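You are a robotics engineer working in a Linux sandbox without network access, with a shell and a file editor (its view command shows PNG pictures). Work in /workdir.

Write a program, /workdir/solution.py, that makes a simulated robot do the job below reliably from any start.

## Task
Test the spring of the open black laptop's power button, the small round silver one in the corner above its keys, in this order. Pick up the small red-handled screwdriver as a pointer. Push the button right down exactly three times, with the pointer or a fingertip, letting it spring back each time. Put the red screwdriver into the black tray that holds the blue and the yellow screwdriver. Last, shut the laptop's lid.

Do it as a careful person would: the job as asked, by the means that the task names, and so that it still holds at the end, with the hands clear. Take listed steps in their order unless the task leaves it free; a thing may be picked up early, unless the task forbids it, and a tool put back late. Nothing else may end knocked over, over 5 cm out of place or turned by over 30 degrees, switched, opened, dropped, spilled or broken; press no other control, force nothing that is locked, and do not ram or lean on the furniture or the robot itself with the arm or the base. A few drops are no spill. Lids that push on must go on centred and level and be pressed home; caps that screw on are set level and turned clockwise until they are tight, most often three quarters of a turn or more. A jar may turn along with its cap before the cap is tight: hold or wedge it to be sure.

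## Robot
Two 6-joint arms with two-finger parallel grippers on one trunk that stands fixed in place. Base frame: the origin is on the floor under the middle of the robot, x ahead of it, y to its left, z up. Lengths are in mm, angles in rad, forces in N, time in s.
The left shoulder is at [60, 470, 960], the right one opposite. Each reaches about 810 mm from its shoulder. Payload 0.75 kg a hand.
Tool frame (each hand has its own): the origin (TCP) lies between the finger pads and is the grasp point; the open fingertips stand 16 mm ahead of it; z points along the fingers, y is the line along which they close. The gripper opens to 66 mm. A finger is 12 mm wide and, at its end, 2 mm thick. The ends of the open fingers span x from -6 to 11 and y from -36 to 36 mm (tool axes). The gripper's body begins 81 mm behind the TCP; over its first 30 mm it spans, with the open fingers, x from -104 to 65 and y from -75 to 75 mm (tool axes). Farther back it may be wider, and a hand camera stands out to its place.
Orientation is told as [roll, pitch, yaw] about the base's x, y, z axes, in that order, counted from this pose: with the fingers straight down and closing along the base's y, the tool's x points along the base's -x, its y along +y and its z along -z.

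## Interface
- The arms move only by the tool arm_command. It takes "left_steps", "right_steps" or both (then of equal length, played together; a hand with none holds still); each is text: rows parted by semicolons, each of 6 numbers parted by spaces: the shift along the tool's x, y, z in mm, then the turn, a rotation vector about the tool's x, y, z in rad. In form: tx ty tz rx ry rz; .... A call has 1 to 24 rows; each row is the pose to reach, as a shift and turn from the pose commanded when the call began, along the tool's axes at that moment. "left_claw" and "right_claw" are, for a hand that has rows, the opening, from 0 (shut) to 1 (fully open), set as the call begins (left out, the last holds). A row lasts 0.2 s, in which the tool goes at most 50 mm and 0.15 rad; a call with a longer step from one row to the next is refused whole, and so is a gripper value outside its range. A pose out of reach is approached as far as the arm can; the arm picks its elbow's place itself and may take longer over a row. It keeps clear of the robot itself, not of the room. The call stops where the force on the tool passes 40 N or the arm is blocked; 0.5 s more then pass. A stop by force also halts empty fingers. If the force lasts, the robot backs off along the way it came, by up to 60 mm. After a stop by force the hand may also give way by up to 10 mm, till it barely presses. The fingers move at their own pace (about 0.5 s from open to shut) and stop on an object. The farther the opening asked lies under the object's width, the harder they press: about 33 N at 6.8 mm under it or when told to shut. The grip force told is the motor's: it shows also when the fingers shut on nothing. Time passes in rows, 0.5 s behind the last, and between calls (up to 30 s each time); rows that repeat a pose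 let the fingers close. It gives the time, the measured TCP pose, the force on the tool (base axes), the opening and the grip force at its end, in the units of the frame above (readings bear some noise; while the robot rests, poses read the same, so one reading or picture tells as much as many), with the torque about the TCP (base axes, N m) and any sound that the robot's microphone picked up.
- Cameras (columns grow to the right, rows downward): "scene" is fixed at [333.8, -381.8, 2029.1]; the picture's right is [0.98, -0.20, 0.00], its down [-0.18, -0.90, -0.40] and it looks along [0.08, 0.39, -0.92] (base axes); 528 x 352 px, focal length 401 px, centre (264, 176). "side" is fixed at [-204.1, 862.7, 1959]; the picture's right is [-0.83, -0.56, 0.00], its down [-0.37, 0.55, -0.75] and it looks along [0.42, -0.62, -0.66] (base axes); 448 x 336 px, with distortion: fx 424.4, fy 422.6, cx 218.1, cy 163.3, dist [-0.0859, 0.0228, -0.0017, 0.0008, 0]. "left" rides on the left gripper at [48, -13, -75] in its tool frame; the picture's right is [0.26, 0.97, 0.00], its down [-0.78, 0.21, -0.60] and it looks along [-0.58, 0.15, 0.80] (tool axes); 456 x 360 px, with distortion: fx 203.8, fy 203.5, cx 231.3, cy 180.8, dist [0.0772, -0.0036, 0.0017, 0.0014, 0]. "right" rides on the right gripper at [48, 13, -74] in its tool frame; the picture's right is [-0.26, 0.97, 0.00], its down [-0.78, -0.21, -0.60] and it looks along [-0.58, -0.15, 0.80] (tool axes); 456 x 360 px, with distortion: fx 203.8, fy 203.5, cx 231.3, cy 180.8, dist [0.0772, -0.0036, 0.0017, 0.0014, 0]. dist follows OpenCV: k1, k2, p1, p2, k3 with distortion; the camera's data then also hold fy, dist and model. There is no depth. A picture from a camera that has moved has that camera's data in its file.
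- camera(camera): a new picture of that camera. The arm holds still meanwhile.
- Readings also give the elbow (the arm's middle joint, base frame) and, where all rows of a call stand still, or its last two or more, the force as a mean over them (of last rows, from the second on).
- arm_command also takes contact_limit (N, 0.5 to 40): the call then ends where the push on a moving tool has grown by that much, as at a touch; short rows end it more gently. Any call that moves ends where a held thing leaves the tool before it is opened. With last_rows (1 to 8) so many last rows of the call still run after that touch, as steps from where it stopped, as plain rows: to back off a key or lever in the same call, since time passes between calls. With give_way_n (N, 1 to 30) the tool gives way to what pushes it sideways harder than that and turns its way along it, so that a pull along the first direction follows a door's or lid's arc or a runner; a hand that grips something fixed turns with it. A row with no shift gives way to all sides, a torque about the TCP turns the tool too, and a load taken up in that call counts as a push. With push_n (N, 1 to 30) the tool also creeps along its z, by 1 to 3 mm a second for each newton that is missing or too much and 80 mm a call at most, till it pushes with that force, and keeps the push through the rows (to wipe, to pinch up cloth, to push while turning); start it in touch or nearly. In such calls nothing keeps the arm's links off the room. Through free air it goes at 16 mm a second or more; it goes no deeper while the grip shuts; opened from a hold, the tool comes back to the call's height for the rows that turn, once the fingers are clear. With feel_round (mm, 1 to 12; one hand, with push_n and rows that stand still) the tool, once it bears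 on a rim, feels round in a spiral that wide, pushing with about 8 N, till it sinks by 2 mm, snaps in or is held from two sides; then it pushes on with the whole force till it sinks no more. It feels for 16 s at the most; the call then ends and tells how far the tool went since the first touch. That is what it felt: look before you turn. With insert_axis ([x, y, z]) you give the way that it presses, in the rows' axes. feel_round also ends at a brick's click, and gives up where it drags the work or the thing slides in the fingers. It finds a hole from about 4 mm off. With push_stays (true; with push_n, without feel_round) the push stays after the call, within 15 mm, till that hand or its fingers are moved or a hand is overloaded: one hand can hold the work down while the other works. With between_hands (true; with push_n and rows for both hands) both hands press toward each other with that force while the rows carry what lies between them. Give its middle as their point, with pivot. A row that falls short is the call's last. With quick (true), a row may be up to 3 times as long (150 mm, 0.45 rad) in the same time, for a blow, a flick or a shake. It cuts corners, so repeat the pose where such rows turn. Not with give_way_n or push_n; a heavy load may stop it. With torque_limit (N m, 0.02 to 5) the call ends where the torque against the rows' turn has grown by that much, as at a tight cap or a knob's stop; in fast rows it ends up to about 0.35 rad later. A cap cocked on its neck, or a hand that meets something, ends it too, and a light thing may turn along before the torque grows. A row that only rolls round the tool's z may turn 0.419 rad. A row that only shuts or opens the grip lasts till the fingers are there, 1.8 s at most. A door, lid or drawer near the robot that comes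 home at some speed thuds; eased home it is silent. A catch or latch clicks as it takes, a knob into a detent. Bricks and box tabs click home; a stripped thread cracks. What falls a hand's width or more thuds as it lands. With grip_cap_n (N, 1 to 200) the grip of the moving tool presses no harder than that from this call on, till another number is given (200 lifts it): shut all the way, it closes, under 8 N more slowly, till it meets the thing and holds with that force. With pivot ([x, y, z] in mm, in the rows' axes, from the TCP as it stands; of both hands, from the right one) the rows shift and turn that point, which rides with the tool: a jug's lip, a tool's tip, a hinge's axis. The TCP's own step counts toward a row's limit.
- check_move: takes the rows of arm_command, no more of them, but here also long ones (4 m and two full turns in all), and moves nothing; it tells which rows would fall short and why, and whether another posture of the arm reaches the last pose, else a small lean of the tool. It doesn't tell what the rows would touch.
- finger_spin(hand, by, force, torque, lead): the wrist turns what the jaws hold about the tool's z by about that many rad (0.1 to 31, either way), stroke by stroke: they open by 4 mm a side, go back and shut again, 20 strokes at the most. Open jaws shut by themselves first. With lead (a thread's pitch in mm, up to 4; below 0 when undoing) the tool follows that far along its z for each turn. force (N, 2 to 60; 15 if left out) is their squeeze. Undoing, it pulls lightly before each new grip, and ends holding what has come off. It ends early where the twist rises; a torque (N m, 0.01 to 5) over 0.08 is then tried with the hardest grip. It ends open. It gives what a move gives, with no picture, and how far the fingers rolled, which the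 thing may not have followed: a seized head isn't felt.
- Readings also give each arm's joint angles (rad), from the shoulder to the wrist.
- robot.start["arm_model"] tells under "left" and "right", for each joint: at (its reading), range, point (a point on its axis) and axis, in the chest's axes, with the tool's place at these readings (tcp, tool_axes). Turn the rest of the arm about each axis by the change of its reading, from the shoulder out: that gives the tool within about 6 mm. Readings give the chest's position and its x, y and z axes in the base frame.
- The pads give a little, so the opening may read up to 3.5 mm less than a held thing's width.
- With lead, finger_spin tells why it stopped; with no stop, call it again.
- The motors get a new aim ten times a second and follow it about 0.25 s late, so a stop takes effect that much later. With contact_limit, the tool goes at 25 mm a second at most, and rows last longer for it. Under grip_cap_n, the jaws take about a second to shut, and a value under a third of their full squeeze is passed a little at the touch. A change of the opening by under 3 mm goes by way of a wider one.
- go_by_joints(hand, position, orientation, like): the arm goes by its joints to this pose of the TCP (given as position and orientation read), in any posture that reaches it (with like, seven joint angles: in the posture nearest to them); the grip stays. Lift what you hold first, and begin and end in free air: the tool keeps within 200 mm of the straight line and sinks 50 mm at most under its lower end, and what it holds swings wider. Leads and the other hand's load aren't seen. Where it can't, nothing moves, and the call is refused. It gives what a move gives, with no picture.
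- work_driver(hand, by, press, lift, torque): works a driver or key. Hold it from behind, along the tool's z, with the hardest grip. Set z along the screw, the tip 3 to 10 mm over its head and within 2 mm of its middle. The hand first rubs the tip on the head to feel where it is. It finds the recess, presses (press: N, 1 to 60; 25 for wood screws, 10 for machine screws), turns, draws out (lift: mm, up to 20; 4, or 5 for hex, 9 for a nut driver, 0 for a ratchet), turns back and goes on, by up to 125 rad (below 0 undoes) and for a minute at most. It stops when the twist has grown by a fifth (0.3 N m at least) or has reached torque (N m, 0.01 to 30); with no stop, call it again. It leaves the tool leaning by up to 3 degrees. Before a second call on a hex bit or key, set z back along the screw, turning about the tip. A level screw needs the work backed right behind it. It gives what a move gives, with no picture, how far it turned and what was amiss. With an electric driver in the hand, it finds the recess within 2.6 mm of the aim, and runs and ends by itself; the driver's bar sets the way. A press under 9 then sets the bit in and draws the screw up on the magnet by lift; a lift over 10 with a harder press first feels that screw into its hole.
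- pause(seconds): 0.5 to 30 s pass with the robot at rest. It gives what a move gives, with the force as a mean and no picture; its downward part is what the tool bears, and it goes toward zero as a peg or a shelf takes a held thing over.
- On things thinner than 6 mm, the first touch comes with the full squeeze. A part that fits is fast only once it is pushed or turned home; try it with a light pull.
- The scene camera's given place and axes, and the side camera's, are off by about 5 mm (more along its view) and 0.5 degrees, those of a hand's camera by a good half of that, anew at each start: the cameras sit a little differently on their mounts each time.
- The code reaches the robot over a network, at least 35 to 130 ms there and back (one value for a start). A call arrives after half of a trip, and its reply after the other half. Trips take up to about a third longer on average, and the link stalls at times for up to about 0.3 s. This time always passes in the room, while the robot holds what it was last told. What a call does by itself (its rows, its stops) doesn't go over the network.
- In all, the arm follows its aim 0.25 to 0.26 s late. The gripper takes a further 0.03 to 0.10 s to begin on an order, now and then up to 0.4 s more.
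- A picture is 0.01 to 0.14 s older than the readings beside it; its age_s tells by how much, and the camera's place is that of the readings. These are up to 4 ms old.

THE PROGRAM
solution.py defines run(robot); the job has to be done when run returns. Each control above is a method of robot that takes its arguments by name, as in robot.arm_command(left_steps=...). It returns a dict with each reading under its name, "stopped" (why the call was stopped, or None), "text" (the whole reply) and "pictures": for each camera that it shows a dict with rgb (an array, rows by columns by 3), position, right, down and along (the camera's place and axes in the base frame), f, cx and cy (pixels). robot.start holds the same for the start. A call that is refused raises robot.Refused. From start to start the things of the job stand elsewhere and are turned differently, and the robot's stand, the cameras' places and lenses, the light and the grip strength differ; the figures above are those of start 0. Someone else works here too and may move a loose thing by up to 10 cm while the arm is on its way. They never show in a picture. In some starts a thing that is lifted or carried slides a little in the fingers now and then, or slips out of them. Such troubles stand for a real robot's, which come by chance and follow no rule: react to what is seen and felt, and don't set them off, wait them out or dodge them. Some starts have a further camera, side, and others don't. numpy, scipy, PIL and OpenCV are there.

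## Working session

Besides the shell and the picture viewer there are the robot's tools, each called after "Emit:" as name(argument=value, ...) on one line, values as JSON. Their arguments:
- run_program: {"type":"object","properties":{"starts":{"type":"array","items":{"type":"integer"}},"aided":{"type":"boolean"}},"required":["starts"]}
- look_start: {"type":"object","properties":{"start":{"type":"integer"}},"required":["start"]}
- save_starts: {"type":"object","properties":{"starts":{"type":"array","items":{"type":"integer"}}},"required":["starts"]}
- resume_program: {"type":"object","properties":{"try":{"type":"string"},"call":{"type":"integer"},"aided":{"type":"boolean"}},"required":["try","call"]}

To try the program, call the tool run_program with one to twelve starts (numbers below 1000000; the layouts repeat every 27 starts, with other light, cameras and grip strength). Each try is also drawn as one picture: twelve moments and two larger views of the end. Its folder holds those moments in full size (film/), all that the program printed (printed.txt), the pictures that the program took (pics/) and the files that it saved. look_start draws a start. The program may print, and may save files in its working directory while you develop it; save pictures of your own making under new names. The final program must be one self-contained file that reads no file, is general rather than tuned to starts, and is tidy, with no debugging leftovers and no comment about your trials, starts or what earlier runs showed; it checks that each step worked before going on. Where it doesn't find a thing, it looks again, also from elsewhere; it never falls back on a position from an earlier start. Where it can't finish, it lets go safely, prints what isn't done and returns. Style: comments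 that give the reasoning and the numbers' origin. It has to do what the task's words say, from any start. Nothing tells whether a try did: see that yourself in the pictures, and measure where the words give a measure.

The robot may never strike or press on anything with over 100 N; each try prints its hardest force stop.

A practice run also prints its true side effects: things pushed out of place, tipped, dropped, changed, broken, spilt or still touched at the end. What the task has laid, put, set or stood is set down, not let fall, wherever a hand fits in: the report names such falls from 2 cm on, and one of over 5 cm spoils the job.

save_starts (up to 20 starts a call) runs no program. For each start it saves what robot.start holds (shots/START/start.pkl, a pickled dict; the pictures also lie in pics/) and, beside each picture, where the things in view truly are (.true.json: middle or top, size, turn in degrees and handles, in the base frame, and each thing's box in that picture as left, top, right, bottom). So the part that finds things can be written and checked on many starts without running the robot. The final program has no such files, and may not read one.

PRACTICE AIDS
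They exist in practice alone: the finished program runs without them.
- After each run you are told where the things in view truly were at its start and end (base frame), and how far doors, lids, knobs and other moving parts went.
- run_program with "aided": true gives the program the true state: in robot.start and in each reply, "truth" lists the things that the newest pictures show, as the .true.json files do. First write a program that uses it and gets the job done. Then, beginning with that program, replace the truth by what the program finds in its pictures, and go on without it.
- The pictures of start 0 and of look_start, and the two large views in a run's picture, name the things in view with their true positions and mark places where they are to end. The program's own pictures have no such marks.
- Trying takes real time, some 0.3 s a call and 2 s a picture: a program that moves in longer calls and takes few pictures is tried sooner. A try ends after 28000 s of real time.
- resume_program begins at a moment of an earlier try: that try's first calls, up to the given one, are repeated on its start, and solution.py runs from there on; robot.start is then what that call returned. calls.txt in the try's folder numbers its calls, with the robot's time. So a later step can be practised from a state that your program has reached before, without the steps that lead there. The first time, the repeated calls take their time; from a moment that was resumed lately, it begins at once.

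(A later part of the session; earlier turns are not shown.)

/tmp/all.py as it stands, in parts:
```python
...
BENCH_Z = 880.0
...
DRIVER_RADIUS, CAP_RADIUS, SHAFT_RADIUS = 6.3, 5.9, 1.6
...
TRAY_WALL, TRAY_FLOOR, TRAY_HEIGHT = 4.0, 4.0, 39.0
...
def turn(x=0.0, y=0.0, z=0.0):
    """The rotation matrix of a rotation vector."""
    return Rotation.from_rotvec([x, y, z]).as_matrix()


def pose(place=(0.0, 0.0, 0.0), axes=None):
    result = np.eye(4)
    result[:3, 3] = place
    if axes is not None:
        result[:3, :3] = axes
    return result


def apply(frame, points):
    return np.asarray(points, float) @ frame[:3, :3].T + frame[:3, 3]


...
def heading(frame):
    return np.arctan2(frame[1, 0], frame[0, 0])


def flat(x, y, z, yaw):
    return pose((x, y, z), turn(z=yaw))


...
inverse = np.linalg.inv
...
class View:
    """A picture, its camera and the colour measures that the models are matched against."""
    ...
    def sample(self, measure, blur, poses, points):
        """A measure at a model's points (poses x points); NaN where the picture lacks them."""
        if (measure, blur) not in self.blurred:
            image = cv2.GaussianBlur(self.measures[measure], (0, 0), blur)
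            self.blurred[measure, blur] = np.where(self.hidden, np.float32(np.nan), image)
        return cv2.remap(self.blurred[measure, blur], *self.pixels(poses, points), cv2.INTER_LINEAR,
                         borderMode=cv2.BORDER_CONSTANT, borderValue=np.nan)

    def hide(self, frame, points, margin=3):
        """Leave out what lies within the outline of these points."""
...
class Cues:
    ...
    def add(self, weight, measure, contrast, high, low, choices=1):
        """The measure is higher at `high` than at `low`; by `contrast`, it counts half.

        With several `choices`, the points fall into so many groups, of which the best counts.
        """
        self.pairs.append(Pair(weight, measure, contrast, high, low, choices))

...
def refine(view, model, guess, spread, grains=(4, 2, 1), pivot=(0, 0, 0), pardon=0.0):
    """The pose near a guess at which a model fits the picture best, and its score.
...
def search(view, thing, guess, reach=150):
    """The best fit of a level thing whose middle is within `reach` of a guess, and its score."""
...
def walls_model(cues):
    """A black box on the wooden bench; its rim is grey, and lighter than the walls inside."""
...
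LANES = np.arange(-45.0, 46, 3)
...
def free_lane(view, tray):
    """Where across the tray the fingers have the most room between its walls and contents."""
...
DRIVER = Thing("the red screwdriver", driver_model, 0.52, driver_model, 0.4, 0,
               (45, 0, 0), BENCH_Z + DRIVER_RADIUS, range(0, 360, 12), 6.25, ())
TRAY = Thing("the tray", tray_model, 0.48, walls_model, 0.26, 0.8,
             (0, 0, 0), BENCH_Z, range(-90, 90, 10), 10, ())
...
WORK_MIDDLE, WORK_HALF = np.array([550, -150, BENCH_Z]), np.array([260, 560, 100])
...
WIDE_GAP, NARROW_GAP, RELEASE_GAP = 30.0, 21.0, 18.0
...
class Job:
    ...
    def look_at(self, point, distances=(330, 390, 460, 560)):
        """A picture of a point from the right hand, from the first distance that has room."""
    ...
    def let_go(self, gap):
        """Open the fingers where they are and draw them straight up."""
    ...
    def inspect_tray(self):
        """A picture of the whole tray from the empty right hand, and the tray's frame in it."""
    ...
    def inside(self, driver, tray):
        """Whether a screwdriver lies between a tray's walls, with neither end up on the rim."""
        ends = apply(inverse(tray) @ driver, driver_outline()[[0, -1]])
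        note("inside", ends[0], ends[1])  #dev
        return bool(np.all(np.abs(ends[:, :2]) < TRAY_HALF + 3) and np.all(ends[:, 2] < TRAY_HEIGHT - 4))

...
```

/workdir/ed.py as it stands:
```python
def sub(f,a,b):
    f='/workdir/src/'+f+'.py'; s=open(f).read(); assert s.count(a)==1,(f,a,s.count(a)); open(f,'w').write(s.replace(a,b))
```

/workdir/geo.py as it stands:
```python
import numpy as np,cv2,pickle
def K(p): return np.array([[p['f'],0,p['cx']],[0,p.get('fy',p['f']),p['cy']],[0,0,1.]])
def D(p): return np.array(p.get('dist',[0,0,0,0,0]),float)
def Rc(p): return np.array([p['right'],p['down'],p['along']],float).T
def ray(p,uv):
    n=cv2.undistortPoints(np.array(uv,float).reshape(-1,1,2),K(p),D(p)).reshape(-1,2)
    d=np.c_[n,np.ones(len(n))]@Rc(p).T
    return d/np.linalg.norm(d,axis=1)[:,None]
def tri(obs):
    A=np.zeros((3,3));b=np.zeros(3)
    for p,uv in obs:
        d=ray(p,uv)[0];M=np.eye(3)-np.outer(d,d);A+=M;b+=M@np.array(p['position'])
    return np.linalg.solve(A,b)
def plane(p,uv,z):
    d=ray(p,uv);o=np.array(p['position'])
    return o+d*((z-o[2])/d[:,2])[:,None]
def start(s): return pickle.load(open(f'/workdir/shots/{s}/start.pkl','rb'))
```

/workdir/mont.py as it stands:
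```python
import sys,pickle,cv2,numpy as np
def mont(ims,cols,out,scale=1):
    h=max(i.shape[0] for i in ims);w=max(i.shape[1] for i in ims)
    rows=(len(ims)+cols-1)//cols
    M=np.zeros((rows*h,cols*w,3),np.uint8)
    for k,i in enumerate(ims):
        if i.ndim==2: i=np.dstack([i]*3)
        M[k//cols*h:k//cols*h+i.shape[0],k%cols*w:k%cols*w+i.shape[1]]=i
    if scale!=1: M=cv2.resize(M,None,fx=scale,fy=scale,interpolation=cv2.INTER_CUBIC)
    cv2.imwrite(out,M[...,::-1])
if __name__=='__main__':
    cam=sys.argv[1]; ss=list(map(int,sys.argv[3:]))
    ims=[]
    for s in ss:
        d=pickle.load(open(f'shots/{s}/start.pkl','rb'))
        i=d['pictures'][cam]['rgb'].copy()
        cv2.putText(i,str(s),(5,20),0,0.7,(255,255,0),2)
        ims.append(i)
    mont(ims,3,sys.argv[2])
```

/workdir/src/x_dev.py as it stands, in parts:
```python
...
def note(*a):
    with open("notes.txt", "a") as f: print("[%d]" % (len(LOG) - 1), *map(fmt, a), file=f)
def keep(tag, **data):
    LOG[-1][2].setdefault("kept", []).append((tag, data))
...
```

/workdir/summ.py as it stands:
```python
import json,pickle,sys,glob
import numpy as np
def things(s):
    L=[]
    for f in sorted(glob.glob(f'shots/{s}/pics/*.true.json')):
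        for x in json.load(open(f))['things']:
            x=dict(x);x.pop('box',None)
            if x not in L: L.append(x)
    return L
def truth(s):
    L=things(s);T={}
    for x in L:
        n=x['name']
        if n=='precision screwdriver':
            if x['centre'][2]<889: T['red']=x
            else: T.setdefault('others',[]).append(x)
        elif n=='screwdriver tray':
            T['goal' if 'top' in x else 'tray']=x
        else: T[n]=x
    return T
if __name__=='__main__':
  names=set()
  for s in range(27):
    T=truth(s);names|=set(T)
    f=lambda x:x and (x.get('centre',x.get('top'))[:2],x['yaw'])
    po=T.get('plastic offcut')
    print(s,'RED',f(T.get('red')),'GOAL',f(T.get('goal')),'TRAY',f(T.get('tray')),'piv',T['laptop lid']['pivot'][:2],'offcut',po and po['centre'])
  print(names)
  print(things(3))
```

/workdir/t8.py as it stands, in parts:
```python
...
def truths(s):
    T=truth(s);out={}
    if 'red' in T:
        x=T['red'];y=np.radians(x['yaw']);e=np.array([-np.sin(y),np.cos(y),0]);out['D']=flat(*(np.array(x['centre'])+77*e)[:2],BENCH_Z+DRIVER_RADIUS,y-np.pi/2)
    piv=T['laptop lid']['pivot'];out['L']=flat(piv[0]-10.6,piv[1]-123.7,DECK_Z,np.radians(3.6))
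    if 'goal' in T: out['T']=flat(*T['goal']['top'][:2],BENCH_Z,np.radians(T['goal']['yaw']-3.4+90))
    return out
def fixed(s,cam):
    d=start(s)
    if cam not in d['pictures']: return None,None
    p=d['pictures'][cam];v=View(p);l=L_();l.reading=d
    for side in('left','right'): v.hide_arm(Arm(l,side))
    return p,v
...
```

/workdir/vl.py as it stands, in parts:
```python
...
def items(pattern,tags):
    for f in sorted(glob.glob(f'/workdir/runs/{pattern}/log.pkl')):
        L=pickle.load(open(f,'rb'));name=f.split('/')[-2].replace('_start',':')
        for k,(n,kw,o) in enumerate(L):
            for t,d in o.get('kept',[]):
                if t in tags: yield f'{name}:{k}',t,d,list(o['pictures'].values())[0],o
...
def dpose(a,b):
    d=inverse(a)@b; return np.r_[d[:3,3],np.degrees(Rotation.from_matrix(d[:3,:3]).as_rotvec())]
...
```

```bash
cd /workdir && cat t23.py; cat t8.py | head -40; cat t19.py | head -40; ls shots | wc -l; cat ed.py; cat sm.sh; cat build.sh
```

```text
from t8 import *
import sys
cam=sys.argv[1]
res={}
for s in eval(sys.argv[2]):
    p,v=fixed(s,cam); T=truths(s); line=''
    for key,thing in (('L',LAPTOP),('T',TRAY),('D',DRIVER)):
        t0=time.time(); f,sc=search(v,thing,pose(WORK_MIDDLE-thing.middle),550); g=T.get(key,truths(s%27).get(key))
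        if key=='T' and (inverse(g)@f)[0,0]<0: f=f@pose(axes=turn(z=np.pi))
        e=dpose(g,f);bad=np.linalg.norm(e[:2])>28 or abs(e[5])>10
        line+=f" | {key} {sc:.2f}{'*' if sc<thing.enough else ' '}{'BAD' if bad else '   '} {e[[0,1,5]].round().astype(int)}"
        res[s,key]=(f,sc,bad)
    print(s,s%27,line,flush=True)
pickle.dump(res,open(f'/workdir/v/t23_{cam}.pkl','wb'))
from vl import *
from summ import truth
from geo import start
import vl
class L_: pass
def truths(s):
    T=truth(s);out={}
    if 'red' in T:
        x=T['red'];y=np.radians(x['yaw']);e=np.array([-np.sin(y),np.cos(y),0]);out['D']=flat(*(np.array(x['centre'])+77*e)[:2],BENCH_Z+DRIVER_RADIUS,y-np.pi/2)
    piv=T['laptop lid']['pivot'];out['L']=flat(piv[0]-10.6,piv[1]-123.7,DECK_Z,np.radians(3.6))
    if 'goal' in T: out['T']=flat(*T['goal']['top'][:2],BENCH_Z,np.radians(T['goal']['yaw']-3.4+90))
    return out
def fixed(s,cam):
    d=start(s)
    if cam not in d['pictures']: return None,None
    p=d['pictures'][cam];v=View(p);l=L_();l.reading=d
    for side in('left','right'): v.hide_arm(Arm(l,side))
    return p,v
if __name__=='__main__':
  key=sys.argv[1];thing=dict(D=DRIVER,T=TRAY,L=LAPTOP)[key];ims=[]
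  for s in eval(sys.argv[2]):
    line=''
    for cam in('scene','side'):
        p,v=fixed(s,cam)
        if p is None: continue
        t0=time.time();f,sc=search(v,thing,WORK_AREA);t=time.time()-t0;g=truths(s).get(key)
        if g is None or f is None: line+=f' {cam} {sc:.2f} no truth';continue
        if key=='T' and (inverse(g)@f)[0,0]<0: f=f@pose(axes=turn(z=np.pi))
        e=dpose(g,f);bad=np.linalg.norm(e[:2])>25 or abs(e[5])>8
        line+=f" | {cam} {sc:.2f} {'BAD' if bad else '   '} {e[[0,1,2,5]].round().astype(int)} {Cues(v,thing.model,f,1).parts(f[None])[:,0] if bad or len(sys.argv)>3 else ''}"
        if bad: ims.append(label(overlay(p,v,thing.model,f,1.2),f'{s} {cam}'))
    print(s,line,'%.1fs'%t,flush=True)
  if ims: mont(ims[:12],3,f'v/{key}.png')
from vl import *
exec(src('e_job'))
def keep(*a,**k): pass
from t8 import truths
from geo import start
class R_: pass
def job(s):
    r=R_(); r.start=start(s); j=Job(r); T=truths(s); j.laptop,j.tray,j.driver=T['L'],T.get('T'),T.get('D'); return j
if __name__=='__main__':
  def note(*a):
    global last; last=a
  seen=set()
  for s in range(27):
    j=job(s)
    if j.tray is None: continue
    key=tuple(np.round(np.r_[j.laptop[:2,3],j.tray[:2,3]]))
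    if key in seen: continue
    seen.add(key); j.link.reading['right_finger_gap']=12; line=''
    for sw in (0,7):
        j.held=pose((35,0,9-.6*sw),turn(y=np.radians(sw))@np.diag([-1.,1,-1]))
        t0=time.time(); axes=j.plan_pointer(j.laptop)
        tool=pointing(j.laptop[:3,:3]@axes,j.held,apply(j.laptop,BUTTON_TOP*UP))
        q0,q1=j.right.solve(tool),j.right.solve(backed(shifted(tool,10*UP),110))
        line+=' | %s lean %.0f q5 %.2f %.2f q6 %.2f %.2f'%(np.round(last[1]).astype(int),np.degrees(np.arccos((tool@j.held)[2,0])),q0[4],q1[4],q0[5],q1[5])
    print(s,np.array(key).astype(int),line)
80
def sub(f,a,b):
    f='/workdir/src/'+f+'.py'; s=open(f).read(); assert s.count(a)==1,(f,a,s.count(a)); open(f,'w').write(s.replace(a,b))
#!/bin/bash
# short account of runs: sm.sh '025*'
cd /workdir; export OMP_NUM_THREADS=1 OPENBLAS_NUM_THREADS=1
for r in runs/$1; do echo -n "${r#runs/} side:$(ls $r/pics | grep -c side) "; grep -E "missed|SETBACK|wide|fetch|search|reach|pointer \(|grip False|21.00 [0-9.-]*\)|look_at|heard: [^c]|click, " $r/notes.txt | sed -E 's/ +/ /g; s/the red screwdriver has //' | awk '/look_at/{n++; if(n<=2) next} /pointer/{p=$0; next} {printf "%s; ", substr($0,1,70)} END{print p}'; done
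python - "$1" <<'P'
import sys,glob,re,numpy as np
for tag in ('held','locate the laptop','locate the red screwdriver','locate the tray','stowed','inspect','sight the laptop','sight the tray','sight the red screwdriver'):
    v=[]
    for f in glob.glob(f'/workdir/runs/{sys.argv[1]}/notes.txt'):
        v+=[(float(m),f.split('/')[-2][9:]) for m in re.findall(r'\] +'+tag+r' (-?[\d.]+)',open(f).read())]
    v.sort(); 
    if tag=='sight the laptop': print('  shut max',[x for x in v if x[0]<.3][-1:],end=''); v=[x for x in v if x[0]>=.3]
    print('  '+tag,len(v),' '.join('%.2f@%s'%x for x in v[:4]))
P
#!/bin/bash
cd /workdir
cat src/a_head.py src/b_arm.py src/c_room.py src/d_view.py src/d2_models.py src/e_job.py > /tmp/all.py
if [ "$1" = final ]; then grep -v '#dev$' /tmp/all.py | cat -s > /tmp/final.py; python - <<'PY'
import re
s=open('/tmp/all.py').read()
s=''.join(l for l in s.splitlines(True) if not l.rstrip().endswith('#dev'))
s=re.sub(r'\n\n\n+(    \S)',r'\n\n\1',s); s=re.sub(r'\n{4,}','\n\n\n',s)
open('/workdir/solution.py','w').write(s.rstrip()+'\n')
PY
else cat /tmp/all.py src/x_dev.py > solution.py; fi
python -m py_compile solution.py && wc -l solution.py
```

```bash
cd /workdir && cat src/b_arm.py src/c_room.py src/x_dev.py
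```

```text
# ----------------------------------------------------------------------------
# The arms
# ----------------------------------------------------------------------------
FINGERS_DOWN = np.diag([-1.0, 1.0, -1.0])
FINGERTIP = 16.0
FULL_GAP = 66.0

# Links as robot.start["arm_model"] gives them. Joints: waist, shoulder, elbow, forearm
# roll, wrist pitch, hand roll.
UPPER_ARM = np.array([60.0, 0.0, 300.0])
FOREARM, HAND = 300.0, 199.7
WRIST_TO_TOOL = turn(y=-np.pi / 2) @ FINGERS_DOWN
# Shoulder to wrist is 606 mm at full stretch; near that the force readings blow up.
REACH = 583.0
# The joints' ranges less a margin; the wrist pitch also keeps off its singularity at 0.
JOINT_LOW = np.array([-2.9, -1.7, 0.1, -2.8, 0.28, -2.98])
JOINT_HIGH = np.array([2.9, 1.17, 3.0, 2.8, 2.1, 2.98])
# Friction: how far a joint's aim must lead it to move it down or up its range (rad),
# measured by stepping each joint to and fro. The shoulder's 0.038 is 2 cm at the tool.
LEAD_FALLING = np.array([-0.003, -0.038, -0.001, 0.001, -0.006, -0.006])
LEAD_RISING = np.array([0.002, 0.000, 0.014, 0.009, 0.004, 0.004])
DEAD_BAND = LEAD_RISING[1] - LEAD_FALLING[1]
# N mm/rad: how the force reading grows with the shoulder's lead.
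SHOULDER_STIFFNESS = 110e3


def eased(count):
    """Shares of a way, in `count` steps that set off and end gently."""
    return 0.5 - 0.5 * np.cos(np.linspace(0, np.pi, count + 1)[1:])


class Arm:
    """One arm, steered joint by joint so that each joint's friction is allowed for."""

    def __init__(self, link, side):
        self.link, self.side = link, side
        model = link.reading["arm_model"][side]
        self.shoulder = np.add(link.reading["chest position"], model["point"][1])
        # The left arm counts its three roll joints the other way round.
        mirror = np.sign(model["axis"][0][2])
        self.signs = np.array([mirror, 1, 1, mirror, 1, mirror])
        self.aim = self.joints
        self.bias = np.zeros(6)
        self.holding = False

    @property
    def tool(self):
        reading = self.link.reading
        axes = Rotation.from_euler("xyz", reading[self.side + "_orientation"]).as_matrix()
        return pose(reading[self.side + "_position"], axes @ FINGERS_DOWN)

    @property
    def joints(self):
        return np.delete(self.link.reading[self.side + "_joint angles"], 2) * self.signs

    @property
    def gap(self):
        return self.link.reading[self.side + "_finger_gap"]

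    def forward(self, q):
        axes = turn(z=q[0]) @ turn(y=q[1])
        elbow = self.shoulder + axes @ UPPER_ARM
        axes = axes @ turn(y=q[2] - np.pi / 2)
        wrist = elbow + FOREARM * axes[:, 0]
        axes = axes @ turn(x=q[3]) @ turn(y=q[4]) @ turn(x=q[5]) @ WRIST_TO_TOOL
        return pose(wrist + HAND * axes[:, 2], axes)

    def stretch(self, tool):
        return np.linalg.norm(tool[:3, 3] - HAND * tool[:3, 2] - self.shoulder)

    def solve(self, tool, near=None):
        """Joint angles for a tool pose, elbow up; a pose too far off is drawn in."""
        wrist = tool[:3, 3] - HAND * tool[:3, 2] - self.shoulder
        span = min(np.linalg.norm(wrist), REACH + 12)
        upper = np.linalg.norm(UPPER_ARM)
        rise = np.arctan2(wrist[2], np.hypot(wrist[0], wrist[1]))
        at_shoulder = np.arccos((upper**2 + span**2 - FOREARM**2) / (2 * upper * span))
        at_wrist = np.arccos((FOREARM**2 + span**2 - upper**2) / (2 * FOREARM * span))
        waist, dip = np.arctan2(wrist[1], wrist[0]), at_wrist - rise
        shoulder = np.arctan2(UPPER_ARM[2], UPPER_ARM[0]) - rise - at_shoulder
        rest = (turn(z=waist) @ turn(y=dip)).T @ tool[:3, :3] @ WRIST_TO_TOOL.T
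        q = np.array([waist, shoulder, dip + np.pi / 2 - shoulder,
                      np.arctan2(rest[1, 0], -rest[2, 0]),
                      np.arccos(np.clip(rest[0, 0], -1, 1)),
                      np.arctan2(rest[0, 1], rest[0, 2])])
        return q if near is None else near + wrap(q - near)

    def leeway(self, tool, near=None):
        """How far (rad) each joint is from the end of its range at a tool pose."""
        q = self.solve(tool, near)
        return np.minimum(q - JOINT_LOW, JOINT_HIGH - q)

    def reaches(self, tool, near=None):
        return self.stretch(tool) <= REACH and self.leeway(tool, near).min() > 0

    def within_reach(self, tool):
        """The pose itself, or the nearest one toward the shoulder that the arm reaches."""
        return shifted(tool, 1.2 * max(0, self.stretch(tool) - REACH) * self.inward(tool))

    def inward(self, tool):
        return unit((self.shoulder - tool[:3, 3]) * (1, 1, 0))

    def line(self, goal, step):
        """Joint angles that take the tool straight to a near goal, at about `step` mm a row."""
        start, end = self.joints, self.solve(goal, self.joints)
        origin = self.forward(start)[:3, 3]
        count = max(np.linalg.norm(goal[:3, 3] - origin) / step, np.abs(end - start).max() / 0.08)
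        path = []
        for share in eased(int(count) + 2):
            between = start + share * (end - start)
            place = origin + share * (goal[:3, 3] - origin)
            path.append(self.solve(pose(place, self.forward(between)[:3, :3]), between))
        return path

    def sweep(self, start, end, step=25.0):
        """Joint angles that go evenly from start to end: no limit or singularity lies between."""
        distance = np.linalg.norm(self.forward(end)[:3, 3] - self.forward(start)[:3, 3])
        count = max(distance / step, np.abs(end - start).max() / 0.09)
        return [start + share * (end - start) for share in eased(int(count) + 2)]

    def move(self, goal, step=15.0, gap=None):
        """Go straight to a near tool pose through free air."""
        for _ in range(3):
            if self.follow(self.line(goal, step), gap):
                return
        raise Setback(f"the {self.side} arm is held up on its way")

    def follow(self, path, gap=None, touching=False):
        """Lead the joints along a path. False if the robot stopped on the way."""
        start = previous = self.joints
        lead, aims = self.aim - start, []
        for q in path:
            # The lead changes sides within a few mrad of a reversal; a joint that is to
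            # stay put keeps the lead it has.
            lead = np.clip(lead + 10 * (q - previous),
                           LEAD_FALLING + self.bias, LEAD_RISING + self.bias)
            aims.append(q + lead)
            previous = q
        arrived = self.send(aims, gap)
        if arrived and not touching:
            # What is left over after a free move is sag, which the next move makes up for.
            moved = np.abs(path[-1] - start) > 0.004
            self.bias = np.clip(self.bias + 0.4 * moved * (path[-1] - self.joints), -0.03, 0.03)
        return arrived

    def send(self, aims, gap=None):
        """Give the motors these aims, cut into rows and calls that the robot accepts."""
        rows, previous = [], self.aim
        for q in aims:
            a, b = self.forward(previous), self.forward(q)
            parts = int(max(np.linalg.norm(b[:3, 3] - a[:3, 3]) / 40, angle_between(a, b) / 0.11)) + 1
            rows += [previous + (q - previous) * k / parts for k in range(1, parts + 1)]
            previous = q
        rows.append(previous)
        for first in range(0, len(rows), 20):
            batch = rows[first:first + 20]
            origin = inverse(self.forward(self.aim))
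            steps = [origin @ self.forward(q) for q in batch]
            steps = [np.r_[s[:3, 3], Rotation.from_matrix(s[:3, :3]).as_rotvec()] for s in steps]
            order = {self.side + "_steps": "; ".join(" ".join(f"{v:.5f}" for v in s) for s in steps)}
            if gap is not None and first == 0:
                order[self.side + "_claw"] = gap / FULL_GAP
            reply = self.link.call("arm_command", **order)
            cut_short = bool(reply["stopped"]) or "out of reach" in reply["text"]
            # After a stop the robot takes up the pose that it has got to as its command.
            self.aim = self.joints if cut_short else batch[-1]
            self.check_grip()
            if cut_short:
                return False
        return True

    def check_grip(self):
        # The handle reads 12 mm; on the shaft or on nothing the fingers shut further.
        if self.holding and self.gap < 8:
            self.holding = False
            raise Setback("the red screwdriver has slipped out of the fingers")

    def set_gap(self, gap):
        # A stop by force halts the fingers, but it also takes the push off them.
        for _ in range(3):
            if self.send([self.aim] * 3, gap):
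                return

    @property
    def lever(self):
        return np.linalg.norm((self.tool[:3, 3] - self.shoulder)[:2])

    @property
    def stiffness(self):
        """The push (N) for each mm that a stroke's aim lies beyond what the tool touches."""
        return SHOULDER_STIFFNESS / self.lever**2

    def stroke(self, rise, step=3.0):
        """Move the aim up (or down, below 0) by the shoulder alone.

        The bench is about level with the shoulder, so this stroke is all but vertical, and
        it is soft: 0.2 to 0.5 N a millimetre.
        """
        count = int(abs(rise) / step) + 1
        change = np.array([0, -rise / self.lever, 0, 0, 0, 0])
        return self.send([self.aim + change * k / count for k in range(1, count + 1)])

    def held_up(self):
        """How far (mm) the tool stays above where a free downward stroke would have left it."""
        free = self.joints
        free[1] = self.aim[1] - self.bias[1] - LEAD_RISING[1]
        return self.tool[2, 3] - self.forward(free)[2, 3]

    def touch_down(self, limit, firm=4.5, step=4.0):
        """Lower the tool until it is held up by `firm` mm. False if it meets nothing."""
        floor = self.tool[2, 3] - limit
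        while self.held_up() < firm:
            # After a lift the aim first has to cross the shoulder's dead band.
            slack = min(self.held_up() + 4, 0)
            if self.tool[2, 3] < floor or not self.stroke(slack - step, step=2.0):
                return False
            note("   stroke", self.tool[2, 3], self.held_up(), self.link.clicks, self.link.reading[self.side + "_force"])  #dev
        return True

    def ease(self):
        """Take the push off what the tool touches; the shoulder's friction keeps it there."""
        self.stroke(self.held_up() + self.lever * DEAD_BAND / 2, step=6.0)

    def lift(self, height, step=6.0):
        """Take the tool straight up off what it touches, without the dip of an ordinary move."""
        goal = self.tool[2, 3] + height
        slack = self.held_up() + self.lever * DEAD_BAND
        self.stroke(height + max(slack, 0), step)
        for _ in range(3):
            if self.tool[2, 3] < goal - 4:
                self.stroke(goal - self.tool[2, 3] + 1)


class Link:
    """The robot, its latest readings and the clicks that it has heard."""

    def __init__(self, robot):
        self.robot, self.reading = robot, dict(robot.start)
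        self.clicks = 0

    def call(self, control, **order):
        reply = getattr(self.robot, control)(**order)
        self.reading.update(reply)
        for line in reply["text"].splitlines():
            if line.startswith("heard"):
                self.clicks += line.count("click")
        return reply


# ----------------------------------------------------------------------------
# Clearance between the hand and the things on the bench
# ----------------------------------------------------------------------------
def hand_outline(gap):
    """Points on the hand's outline in the tool frame, taken from pictures of it."""
    points = []
    # Each finger widens from its tip to 27 mm either way and 27 mm thick.
    for share in np.linspace(0, 1, 6):
        across = np.linspace(-3 - 24 * share, 9 + 18 * share, 3)
        points += [(x, y * (gap / 2 + 2 + 25 * share), FINGERTIP - 64 * share) for x in across for y in (-1, 1)]
    # The fingers' roots, their rail, the hand camera, the bracket opposite it, and the wrist.
    points += itertools.product((-17, 0, 17), (-gap / 2 - 44, gap / 2 + 44), [-58])
    points += itertools.product((-27, 22), np.linspace(-51, 51, 5), (-76, -100))
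    points += itertools.product(np.linspace(-27, 22, 6), (-77, 77), (-76, -88, -100))
    points += itertools.product((45, 65), (-24, 0, 24), (-70, -92))
    points += itertools.product((-60, -90, -116), (-24, 24), (-97, -135))
    points += itertools.product((-38, 38), (-38, 38), (-140, -180, -225))
    return np.array(points, float)


def driver_outline(first=0.0):
    """Points along the screwdriver's axis in its own frame."""
    return np.outer(np.linspace(first, DRIVER_LENGTH, 10), (1, 0, 0))


def box_distance(points, frame, low, high):
    local = apply(inverse(frame), points)
    beyond = np.maximum(np.subtract(low, local), local - np.asarray(high))
    return (np.linalg.norm(np.maximum(beyond, 0), axis=1) + np.minimum(beyond.max(axis=1), 0)).min()


def lid_frame(laptop, angle):
    """Origin on the hinge, -x out along the lid, z out of the lid's back."""
    return laptop @ pose(HINGE, turn(y=angle))


def laptop_distance(points, laptop, lid_angle=LID_OPEN):
    base = box_distance(points, laptop, (DECK_X[0], DECK_Y[0], -25), (DECK_X[1], DECK_Y[1], 0))
    lid = box_distance(points, lid_frame(laptop, lid_angle),
                       (-LID_LENGTH, DECK_Y[0], LID_FRONT), (0, DECK_Y[1], LID_BACK))
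    return min(base, lid)


def tray_distance(points, tray):
    """Distance to the tray's walls, taken 5 mm higher for scraps that lie on the rim."""
    (x, y), top = TRAY_HALF, TRAY_HEIGHT + 5
    walls = [((-x, -y, 0), (x, -y + TRAY_WALL, top)), ((-x, y - TRAY_WALL, 0), (x, y, top)),
             ((-x, -y, 0), (-x + TRAY_WALL, y, top)), ((x - TRAY_WALL, -y, 0), (x, y, top))]
    return min(box_distance(points, tray, low, high) for low, high in walls)


def grip_frame(station, pitch=0.0, roll=0.0, skew=0.0):
    """The tool's pose in the frame of a lying screwdriver, for a grip `station` mm from the cap.

    Without skew the cap is on the hand camera's side. The shut fingers' lowest corner
    (6 mm along, 8 mm across) is on the bench.
    """
    axes = turn(z=skew) @ turn(x=roll) @ turn(y=pitch) @ FINGERS_DOWN
    depth = (DRIVER_RADIUS - 6 * abs(axes[2, 0]) - 8 * abs(axes[2, 1])) / -axes[2, 2]
    return pose((station, 0, 0), axes) @ pose((0, 0, depth - FINGERTIP))


def cap_lowest(driver):
    """The lowest point of the cap's rim: what touches the button."""
    axis = driver[:3, 0]
    return driver[:3, 3] - (DRIVER_RADIUS - 0.5) * unit(UP - axis * axis[2])


def pointer_axes(azimuth, dip, roll):
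    """Tool axes for fingers that point `dip` below level, cap side down, rolled about themselves."""
    return turn(z=azimuth) @ turn(y=dip - np.pi / 2) @ FINGERS_DOWN @ turn(z=roll)


def pointing(axes, held, target):
    """The tool pose with these axes that puts the cap of the held screwdriver on the target."""
    return pose(target - cap_lowest(pose(axes=axes) @ held), axes)


def standing_off(tool, distance):
    """A pose on the way in to a pointing pose.

    The target shows only 7 degrees from the picture's edge, so for a first look, from
    beyond 100 mm, the hand is turned toward it.
    """
    return backed(tool, distance) @ pose(axes=turn(0.06, 0.14) if distance > 100 else None)



import pickle, traceback
np.set_printoptions(precision=1, suppress=True, linewidth=200)
LOG = []
def fmt(v):
    if isinstance(v, (float, np.floating)): return "%.2f" % v
    if isinstance(v, tuple): return "(" + " ".join(map(fmt, v)) + ")"
    return str(v)
def note(*a):
    with open("notes.txt", "a") as f: print("[%d]" % (len(LOG) - 1), *map(fmt, a), file=f)
def keep(tag, **data):
    LOG[-1][2].setdefault("kept", []).append((tag, data))
def state(arm, goal):
    r = arm.link.reading
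    return "t=%.0f at %s err %s ang %.1f qerr %s bias %s F %s gap %.1f" % (r["clock"], arm.tool[:3, 3], arm.tool[:3, 3] - goal[:3, 3], np.degrees(angle_between(arm.tool, goal)),
        np.round(1000 * wrap(arm.joints - arm.solve(goal))).astype(int), np.round(1000 * arm.bias).astype(int), r[arm.side + "_force"], arm.gap)
class Spy:
    def __init__(s, robot):
        s.robot, s.start, s.Refused = robot, robot.start, robot.Refused
        LOG.append(("start", {}, dict(robot.start)))
    def __getattr__(s, name):
        def call(**kw):
            j = s.__dict__.get("job")
            if j: LOG[-1][2]["snap"] = dict({k: getattr(j, k) for k in ("laptop", "tray", "driver", "held", "lane", "presses", "lid_angle", "overlap", "mount_error")},
                arms={a.side: (a.aim.copy(), a.bias.copy(), a.holding) for a in (j.left, j.right)})
            o = getattr(s.robot, name)(**kw)
            LOG.append((name, kw, dict(o)))
            extra = [l for l in o["text"].splitlines() if l.startswith("heard") or "reach" in l]
            if o.get("stopped") or extra: note("   !!", o.get("stopped"), extra)
            return o
        return call
```

```bash
cd /workdir && export OMP_NUM_THREADS=1 OPENBLAS_NUM_THREADS=1 && cat > t43.py <<'E'
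from t8 import *
import vl
XS=None
def bands2(cues):
    middles = np.array([(x, y, TRAY_FLOOR + DRIVER_RADIUS) for y in LANES for x in XS])
    beside = middles + np.tile([(0, 13, 0), (0, -13, 0)], (len(middles) // 2, 1))
    for colour in ("blue", "yellow"):
        cues.add(1, colour, 20, middles, beside, len(LANES))
def tm(c): walls_model(c); bands2(c)
TH=TRAY._replace(model=tm)
for s in range(200,227,2):
  for cam in ('scene','side'):
    line=''
    for xs in ((-14,-14,0,0,14,14),(-4,-4,4,4)):
        XS=xs
        p,v=fixed(s,cam); g=truths(s).get('T',truths(s%27).get('T'))
        f,sc=search(v,TH,pose(WORK_MIDDLE),550)
        if (inverse(g)@f)[0,0]<0: f=f@pose(axes=turn(z=np.pi))
        e=dpose(g,f)
        v.hide(g,[(x,y,z) for x in(-100,100) for y in (-65,65) for z in (0,40)])
        f2,sc2=search(v,TH,pose(WORK_MIDDLE),550)
        line+=f' | {sc:.2f} {e[[0,1,5]].round().astype(int)} false {sc2:.2f}'
    print(s,cam,line,flush=True)
E
time python t43.py
```

```text
200 scene  | 0.67 [0 1 0] false 0.30 | 0.72 [-1  0  0] false 0.35
200 side  | 0.61 [-1 -1 -2] false 0.31 | 0.66 [-5  0 -3] false 0.32
202 scene  | 0.61 [ 4  3 -1] false 0.28 | 0.64 [ 3  3 -1] false 0.33
202 side  | 0.27 [-473 -426   14] false 0.27 | 0.28 [14  5 -1] false 0.27
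204 scene  | 0.65 [3 7 1] false 0.31 | 0.70 [0 7 2] false 0.33
204 side  | 0.66 [15  3  0] false 0.32 | 0.71 [13  3  0] false 0.35
206 scene  | 0.59 [-4 -7  2] false 0.32 | 0.60 [-7 -7  1] false 0.34
206 side  | 0.43 [2 1 1] false 0.37 | 0.43 [3 1 0] false 0.36
208 scene  | 0.68 [-3 -6  0] false 0.32 | 0.72 [-5 -7  0] false 0.37
208 side  | 0.28 [335  59  66] false 0.28 | 0.31 [335  59  66] false 0.31
210 scene  | 0.54 [-2  5  1] false 0.37 | 0.59 [-11   4   0] false 0.41
210 side  | 0.65 [8 4 0] false 0.33 | 0.69 [5 4 0] false 0.33
212 scene  | 0.50 [ 7 -1  2] false 0.38 | 0.56 [ 3 -2  1] false 0.44
212 side  | 0.60 [ 0 -6  0] false 0.35 | 0.62 [-2 -6 -1] false 0.33
214 scene  | 0.67 [8 7 0] false 0.31 | 0.71 [5 7 0] false 0.35
214 side  | 0.65 [4 1 0] false 0.29 | 0.70 [1 1 0] false 0.33
216 scene  | 0.67 [-6 -2  1] false 0.28 | 0.69 [-6 -2  0] false 0.35
216 side  | 0.68 [6 0 0] false 0.33 | 0.69 [6 0 0] false 0.35
218 scene  | 0.60 [-3 -4  0] false 0.29 | 0.61 [-4 -4 -1] false 0.33
218 side  | 0.27 [  21 -543  -69] false 0.27 | 0.27 [-359  -86   48] false 0.27
220 scene  | 0.62 [-11  -3   1] false 0.27 | 0.67 [-13  -3   1] false 0.33
220 side  | 0.63 [ 0 -4  1] false 0.34 | 0.67 [-3 -4  0] false 0.35
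222 scene  | 0.64 [-9 14  1] false 0.32 | 0.71 [-10  14   1] false 0.38
222 side  | 0.69 [-1  6 -1] false 0.36 | 0.73 [-4  5  0] false 0.40
224 scene  | 0.64 [9 3 0] false 0.31 | 0.68 [7 3 1] false 0.32
224 side  | 0.69 [ 4  6 -1] false 0.28 | 0.72 [ 2  7 -1] false 0.29
226 scene  | 0.45 [  2 -21   4] false 0.41 | 0.49 [  0 -21   4] false 0.43
226 side  | 0.66 [10  4 -1] false 0.24 | 0.69 [7 5 0] false 0.24
real	8m32.996s
user	8m26.223s
sys	0m14.070s
```

```bash
cd /workdir && export OMP_NUM_THREADS=1 OPENBLAS_NUM_THREADS=1 && python - <<'E'
from ed import sub
sub('d2_models','''    """A blue and a yellow band, each in some lane along the tray's floor."""
    middles = np.array([(x, y, TRAY_FLOOR + DRIVER_RADIUS) for y in LANES for x in (-14, -14, 0, 0, 14, 14)])''',
'''    """A blue and a yellow band, each in some lane along the tray's floor.

    Whichever way those screwdrivers point, their bands reach 6 mm past the tray's middle.
    """
    middles = np.array([(x, y, TRAY_FLOOR + DRIVER_RADIUS) for y in LANES for x in (-4, -4, 4, 4)])''')
sub('d2_models','tray_model, 0.48,','tray_model, 0.52,')
E
cat > t44.py <<'E'
from vl import *
def bands(v,f):
    out=[]
    for col in ('blue','yellow'):
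        xs=np.arange(-80,81,1.);ys=np.arange(-46,47,1.)
        P=np.array([(x,y,12) for y in ys for x in xs])
        m=np.nan_to_num(v.sample(col,.7,f[None],P).reshape(len(ys),len(xs)))
        j=np.argmax(cv2.blur(m,(30,5)).max(axis=1)); row=m[j-1:j+2].mean(0); on=xs[row>.5*row.max()]
        out.append((ys[j],on.min(),on.max()))
    return np.array(out).ravel().astype(int)
for pat in ('031*','030*'):
  n={}
  for name,t,d,p,o in items(pat,('inspect',)):
    run=name.rsplit(':',1)[0]; n[run]=n.get(run,0)+1
    if n[run]>2: continue
    v=View(p,True)
    g=flat(*d['found'][:2,3]+np.random.normal(size=2)*10,BENCH_Z,heading(d['found']))
    f0,s0=search(v,TRAY,g)
    f,s=refine(v,walls_model,f0,(20,6,10,3,3,3),(8,4,2,1))
    print(name,'%.2f %.2f'%(s0,s),dpose(f,f0).round(0),bands(v,f),free_lane(v,f),flush=True)
E
time python t44.py
```

```text
031:100:9 0.60 0.58 [-7. -4. 10.  2.  3.  3.] [ 15  -6  31 -34  -7  31] -9.0
031:100:71 0.60 0.57 [-3. -2.  4.  2.  1.  1.] [ 16  -6  31 -41  -7  30] -12.0
031:101:9 0.76 0.71 [-0. -0.  0. -0.  0. -0.] [ 12  -6  31 -35  -7  30] -12.0
031:101:74 0.75 0.70 [ 0.  0. -0.  0. -0. -0.] [ 13  -6  31 -36  -6  30] -12.0
031:102:12 0.67 0.61 [ 1.  0. -0. -0. -1. -0.] [ 14  -7  29 -36  -6  30] -12.0
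031:102:77 0.68 0.61 [-0. -1.  1. -0. -0.  0.] [ 15  -7  30 -36  -7  30] -12.0
031:103:9 0.64 0.53 [ 2. -0. -1. -0. -1. -0.] [ 13 -21  19 -37 -21  19] -12.0
031:103:82 0.64 0.56 [ 0. -0.  0. -0. -0.  0.] [ 15  -7  29 -35  -7  29] -12.0
031:104:9 0.67 0.59 [0. 0. 1. 1. 0. 0.] [-14 -23  14  37 -24  14] 12.0
031:104:77 0.67 0.59 [-0.  0.  0.  1.  0.  0.] [-21 -23  14  31 -24  14] 6.0
031:105:9 0.69 0.62 [-0. -0.  0. -0.  0.  0.] [-13 -23  13  39 -23  14] 12.0
031:105:75 0.68 0.61 [-0. -0.  1. -0.  0.  0.] [-13 -23  14  38 -24  13] 12.0
031:106:9 0.73 0.68 [-1. -0.  1.  0.  0.  0.] [ 13  -6  31 -36  -6  29] -12.0
031:106:70 0.72 0.67 [-0. -0.  0.  0.  0.  0.] [ 14  -4  30 -36  -5  30] -12.0
031:107:9 0.66 0.60 [-0.  0.  1.  1. -0. -0.] [ 14  -6  30 -35  -7  30] -12.0
031:107:79 0.66 0.60 [-0. -0.  1.  0. -0.  0.] [ 14  -5  31 -36  -7  31] -12.0
031:108:9 0.72 0.66 [-1. -1.  1.  1.  1.  0.] [-13 -22  15  37 -23  15] 12.0
031:108:72 0.68 0.61 [ 1.  1. -2.  0. -0. -0.] [-13 -23  15  37 -23  14] 12.0
031:109:9 0.66 0.60 [ 0. -0.  1.  1.  0.  0.] [ 15  -5  31 -36  -5  31] -12.0
031:109:68 0.67 0.60 [ 0.  0. -0.  0. -0.  0.] [  8  -5  32 -42  -7  30] -18.0
031:110:9 0.66 0.59 [ 0.  0. -0.  0. -0. -0.] [-12 -24  14  39 -24  13] 12.0
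031:110:71 0.69 0.62 [ 0.  0. -0.  0. -0. -0.] [-13 -24  13  38 -24  13] 12.0
031:111:9 0.66 0.57 [ 1. -0. -2. -1.  0. -0.] [-14 -21  15  36 -23  14] 9.0
031:111:100 0.67 0.60 [-0.  0.  1.  0.  0. -0.] [-14 -22  15  37 -23  15] 12.0
030:213:6 0.72 0.66 [ 0. -0.  0.  0. -0. -0.] [-13 -24  13  39 -24  13] 12.0
030:213:76 0.72 0.65 [-0. -0.  0. -0.  0.  0.] [-14 -23  13  38 -24  13] 12.0
030:217:6 0.65 0.57 [ 0.  0.  0.  1. -0.  0.] [ 15  -6  32 -35  -6  31] -12.0
030:217:76 0.65 0.57 [ 0.  0. -0.  1. -0.  0.] [ 15  -6  31 -35  -6  30] -12.0
030:219:6 0.69 0.61 [ 1.  0. -2. -0. -0.  0.] [-14 -22  15  37 -23  14] 9.0
030:219:108 0.70 0.62 [ 1.  0. -1.  0. -0.  0.] [-14 -22  15  37 -23  15] 9.0
030:220:6 0.65 0.59 [ 0.  0.  0.  1. -0.  0.] [ 15  -4  31 -35  -6  32] -12.0
030:220:89 0.64 0.58 [ 0.  0.  0.  1. -0.  0.] [ 15  -3  31 -35  -6  31] -12.0
030:222:6 0.69 0.62 [ 0.  0. -0.  0. -0. -0.] [ 14  -4  31 -36  -5  30] -12.0
030:222:89 0.67 0.62 [-1. -0.  1.  0.  0.  0.] [ 23  -3  32 -36  -5  30] -6.0
030:223:6 0.54 0.46 [-2. -0.  4.  4.  1.  2.] [ 15  -6  32 -35  -6  32] -12.0/workdir/t44.py:8: RuntimeWarning: Mean of empty slice.
  j=np.argmax(cv2.blur(m,(30,5)).max(axis=1)); row=m[j-1:j+2].mean(0); on=xs[row>.5*row.max()]
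numpy/_core/_methods.py:136: RuntimeWarning: invalid value encountered in divide
  ret = um.true_divide(
Traceback (most recent call last):
  File "/workdir/t44.py", line 20, in <module>
    print(name,'%.2f %.2f'%(s0,s),dpose(f,f0).round(0),bands(v,f),free_lane(v,f),flush=True)
                                                       ~~~~~^^^^^
  File "/workdir/t44.py", line 9, in bands
    out.append((ys[j],on.min(),on.max()))
                      ~~~~~~^^
ValueError: zero-size array to reduction operation minimum which has no identity

real	1m44.141s
user	1m44.367s
sys	0m2.319s
```

```bash
cd /workdir && export OMP_NUM_THREADS=1 OPENBLAS_NUM_THREADS=1 && python - <<'E'
from ed import sub
sub('e_job','''    def inspect_tray(self):
        """A picture of the whole tray from the empty right hand, and the tray's frame in it."""
        for _ in range(3):
            view = self.look_at(apply(self.tray, TRAY.middle))''','''    def inspect_tray(self, nearest=330):
        """A picture of the whole tray from the empty right hand, and the tray's frame in it."""
        for _ in range(3):
            view = self.look_at(apply(self.tray, TRAY.middle), np.add(nearest, (0, 60, 130, 230)))''')
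sub('e_job','''        self.let_go(RELEASE_GAP)
        view, tray = self.inspect_tray()
        driver, score = refine(view, DRIVER.detail, tray @ in_tray, (8, 12, 2, 0.01, 1, 5), pivot=DRIVER.middle)
        note("stowed", score)  #dev
        keep("stowed", found=driver, score=score, tray=tray)  #dev
        return score > DRIVER.plain and self.inside(driver, tray)
''','''        self.let_go(RELEASE_GAP)
        # One doubtful picture is no reason to pick it up again; a nearer one decides.
        for distance in (330, 250):
            view, tray = self.inspect_tray(distance)
            driver, score = refine(view, DRIVER.detail, tray @ in_tray, (8, 12, 2, 0.01, 1, 5), pivot=DRIVER.middle)
            note("stowed", score)  #dev
            keep("stowed", found=driver, score=score, tray=tray)  #dev
            if score > DRIVER.plain and self.inside(driver, tray):
                return True
        return False
''')
E
./sm.sh '031*'; python tr.py '031*'
```

```text
031_start100 side:18 [31] pointer (61 28 -35 9.78)
031_start101 side:26 [72] look_at [ 520.5 -212.7 880.3] 330 75 0; [106] look_at [ 520.3 -212.8 880.4] 330 75 0; [139] look_at [ 520.7 -213.6 880.2] 330 75 0; [172] look_at [ 520.6 -210.2 880.3] 330 75 0; [205] look_at [ 520.7 -208.6 880.2] 330 75 0; [238] look_at [ 521.4 -210.5 880.4] 330 75 0; [271] look_at [ 522.6 -215.2 880.1] 330 75 0; [304] look_at [ 521.6 -208.6 880.3] 330 75 0; [35] pointer (61 25 -35 10.70)
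031_start102 side:18 [74] look_at [ 484.4 -258.7 883.2] 330 75 0; [35] pointer (61 25 -30 10.21)
031_start103 side:22 [16] search 0.37 [ 553.4 -397.8 884.8]; [113] look_at [ 378.4 -269.1 878.6] 330 75 0; [42] pointer (64 25 -35 8.22)
031_start104 side:18 [30] pointer (61 25 -35 9.60)
031_start105 side:18 [33] pointer (61 25 -35 10.55)
031_start106 side:18 [32] pointer (61 28 -25 7.92)
031_start107 side:18 [16] wide fit 0.45 0.47; [62] wide fit 0.42 0.44; [75] look_at [ 439.3 -206. 881.4] 330 75 0; [33] pointer (64 25 -40 10.31)
031_start108 side:18 [32] wide fit 0.41 0.53; [32] pointer (70 25 -45 12.06)
031_start109 side:18 [82] !! None ['heard: thud']; [29] pointer (61 25 -40 8.54)
031_start110 side:18 [32] pointer (61 25 -30 9.38)
031_start111 side:22 [30] SETBACK slipped out of the fingers False [ 649.5 -341.1 914.2]; [34] grip False (20 0 18 0 30.00 23.22); [57] pointer (61 25 -30 10.91)
  held 201 0.44@103 0.46@109 0.47@109 0.47@109
  locate the laptop 89 0.38@104 0.41@110 0.42@111 0.43@102
  locate the red screwdriver 68 0.19@103 0.59@105 0.60@105 0.60@109
  locate the tray 107 0.11@106 0.29@103 0.31@104 0.36@104
  stowed 20 0.60@100 0.60@103 0.63@105 0.63@107
  inspect 32 0.53@107 0.55@107 0.59@100 0.59@108
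  shut max [(0.15, '111')]  sight the laptop 47 0.50@107 0.50@107 0.50@107 0.50@107
  sight the tray 14 0.00@102 0.38@102 0.57@103 0.57@104
  sight the red screwdriver 36 0.22@107 0.29@101 0.44@111 0.55@100
031_start100 63:RED [ 42 180   3]; 71:screwd [-1 -7  0]; 93:lid [-102   -7 -105]
031_start101 68:RED [-22 118   4]; 141:RED [-1 -2  0]; 157:tray [0 2 0]; 157:screwd [1 2 0]; 168:RED [1 2 0]; 174:tray [ 1 -2  0]; 190:tray [0 4 0]; 201:RED [-1  3 -1]; 234:RED [ 1 -2  0]; 256:tray [ 1 -6  0]; 256:screwd [ 1 -2  0]; 256:screwd [ 2 -1  0]; 267:RED [ 2 -4  1]; 273:RED [-1  2  0]; 289:tray [-1  7  0]; 289:screwd [0 2 0]; 289:screwd [0 3 0]; 300:RED [0 4 0]; 306:RED [ 1 -3  0]; 306:tray [0 3 0]; 306:screwd [0 2 0]
031_start102 70:RED [-148  110    3]; 99:lid [-101   -9 -105]
031_start103 16:RED [-52  47   0]; 76:RED [-124  166    3]; 76:tray [-3  0  0]; 76:screwd [-3 -1 -1]; 76:screwd [-3  0 -1]; 98:tray [ 1 -5  0]; 98:screwd [  2 -13   1]; 98:screwd [  3 -13   1]; 109:RED [15 -2  0]; 115:tray [0 3 0]; 115:RED [  0 -15   1]; 117:RED [ 1 14  0]; 117:RED [ -1 -14   0]; 118:RED [ 1 14  0]; 118:RED [ -1 -14   0]; 121:RED [ 1 14  0]; 136:lid [-101   -9 -105]; 136:RED [ -1 -14   0]; 137:RED [ 1 14  0]; 137:RED [ -1 -14   0]
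031_start104 69:RED [-57 187   5]; 77:RED [ 0  6 -1]; 77:screwd [ -1 -10   0]; 77:screwd [  0 -10   0]; 77:tray [ 0 -3  0]; 99:lid [-101   -9 -105]
031_start105 68:RED [-64 183   4]; 98:lid [-102   -8 -105]
031_start106 62:RED [-123  145    5]; 92:lid [-101   -9 -105]
031_start107 71:RED [ 58 193   3]; 102:lid [-101   -9 -105]
031_start108 66:RED [-88 180   5]; 95:lid [-101   -8 -105]
031_start109 60:RED [ -6 130   5]; 68:RED [-1  3 -1]; 68:screwd [-1 -8  0]; 68:screwd [-1 -8  0]; 90:lid [-101   -9 -105]
031_start110 64:RED [-118  214    3]; 93:lid [-101   -9 -105]
031_start111 27:RED [2 1 0]; 94:RED [-205  141    3]; 122:lid [-101   -8 -105]
```

```bash
cd /workdir && grep -nE "inside|stowed|inspect|SETBACK|locate the tray|sight|held 0.4" runs/031_start103/notes.txt | head -60; echo; grep -B6 -A12 "tray 0.11" runs/031_start106/notes.txt | cut -c1-200; echo; grep -B3 -A6 "tray 0.00" runs/031_start102/notes.txt
```

```text
2:[3] sight the laptop 0.52 1.74 fixed [439.3 -73.8 905. ] 3.56
3:[5] sight the tray 0.57 1.19 fixed [ 391.5 -260.2  880. ] 7.42
4:[7] sight the red screwdriver 0.66 1.27 fixed [ 591.9 -422.5  886.3] -120.47
7:[9] inspect 0.64 [ 388.1 -259.4  871.4]
9:[11] sight the red screwdriver 0.66 1.46 fixed [ 591.8 -422.7  886.3] -120.57
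19:[20] sight the red screwdriver 0.67 1.29 fixed [ 566.1 -401.   886.3] -148.60
40:[36] sight the laptop 0.52 1.95 fixed [439.3 -73.9 905. ] 3.51
95:[64]    locate the tray 0.54 [ 377.3 -261.3  879.6] [1.4 1.5 5. ]
101:[66]    locate the tray 0.55 [ 374.8 -263.1  879.7] [1.6 0.8 5. ]
107:[68]    locate the tray 0.45 [ 366.7 -264.5  880.2] [-0.4 -0.   5.1]
112:[70]    locate the tray 0.42 [ 363.3 -265.1  880.6] [-1.2 -0.2  4.9]
121:[76]    held 0.44 [37.5 -0.3  1.9] [-0.2 21.5] [44. 45. 45.]
122:[76]    locate the tray 0.29 [ 357.6 -267.6  880. ] [-0.5  0.1  3.2]
123:[76] inside [-71.  -13.7   9.3] [82.9 -9.3  8.8]
126:[82] inspect 0.65 [ 393.3 -257.   864.1]
127:[82] stowed 0.60
128:[82] inside [-107.7  -14.1    8.2] [ 46.3 -15.9  12.7]
129:[84] sight the red screwdriver 0.65 1.46 fixed [ 299.4 -288.   886.3] 7.54
134:[86]    locate the tray 0.55 [ 374.6 -262.8  880.3] [0.2 1.4 5.1]
154:[100]    locate the tray 0.46 [ 375.4 -266.9  880.1] [1.3 1.5 6.5]
160:[102]    locate the tray 0.46 [ 377.1 -267.2  879.6] [-0.2  1.7  6.6]
166:[104]    locate the tray 0.44 [ 377.1 -267.1  879.4] [-0.1  1.6  6.6]
175:[109]    locate the tray 0.39 [ 378.2 -269.3  878.6] [-0.4  0.9  6.2]
176:[109] inside [-78.5 -11.1  12.8] [75.4 -9.1 11.1]
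179:[115] inspect 0.64 [ 386.  -262.1  872.8]
180:[115] stowed 0.72
181:[115] inside [-92.6 -17.2  12.1] [ 61.4 -15.6  14.4]
183:[118] sight the laptop 0.53 1.95 fixed [439.4 -73.8 905. ] 3.56
185:[122] sight the laptop 0.53 1.95 fixed [439.4 -73.7 905. ] 3.62
189:[137] sight the laptop 0.12 0.41 fixed [ 551.7 -196.4  905. ] 4.49

[9] lanes [np.float64(15.0), np.float64(-36.0)]
[11] sight the red screwdriver 0.67 1.50 fixed [ 542.8 -378.3  886.3] -34.09
[11]    grip True (35.00 0 0 0 30.00 26.00)
[11] travel right 2 -39.71 [ 571.7 -397.9  996. ]
[12] homing 100 t=48 at [ 571.3 -396.1  995.8] err [-0.4  1.8 -0.2] ang 0.6 qerr [ 0  4 -4 10  6  0] bias [-2  2 -2 -1 -3 -3] F [-25.7, -2.8, -8.1] gap 65.9
[13]    locate the red screwdriver 0.75 [ 538.2 -364.   886.8] [  0.9   0.6 -33.9]
[13]    locate the tray 0.11 [ 475.1 -259.3  893.7] [ 6.6 -0.4 -7.1]
[13]    grip True (35.00 0 0 0 30.00 25.85)
[13]    off 13.32
[14] homing 30 t=52 at [ 568.2 -385.   926. ] err [ 1.  -1.5  0.1] ang 0.1 qerr [-3  3 -6  0  3 -2] bias [ 0  2  0 -1 -4 -2] F [4.4, 0.4, 6.7] gap 30.0
[15]    locate the red screwdriver 0.69 [ 536.5 -363.6  887.5] [  0.    0.4 -34. ]
[15]    grip True (35.00 0 0 0 30.00 26.86)
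[15]    off 3.25
[16] homing 12 t=54 at [ 565.2 -384.   907. ] err [-0.3 -0.8 -1.9] ang 0.2 qerr [-1  1  3  0 -3  0] bias [ 0  2 -1 -1 -3 -2] F [3.7, -0.3, 6.9] gap 30.0
[17]    locate the red screwdriver 0.68 [ 535.9 -363.9  887.7] [ -0.3   0.4 -34. ]
[17]    grip True (35.00 0 0 0 30.00 27.16)
[17]    off 1.09
[19]    stroke 896.40 -0.47 0 [-8.6, -2.0, 2.5]
[20]    stroke 896.30 3.43 0 [-7.5, -1.0, 6.7]
```

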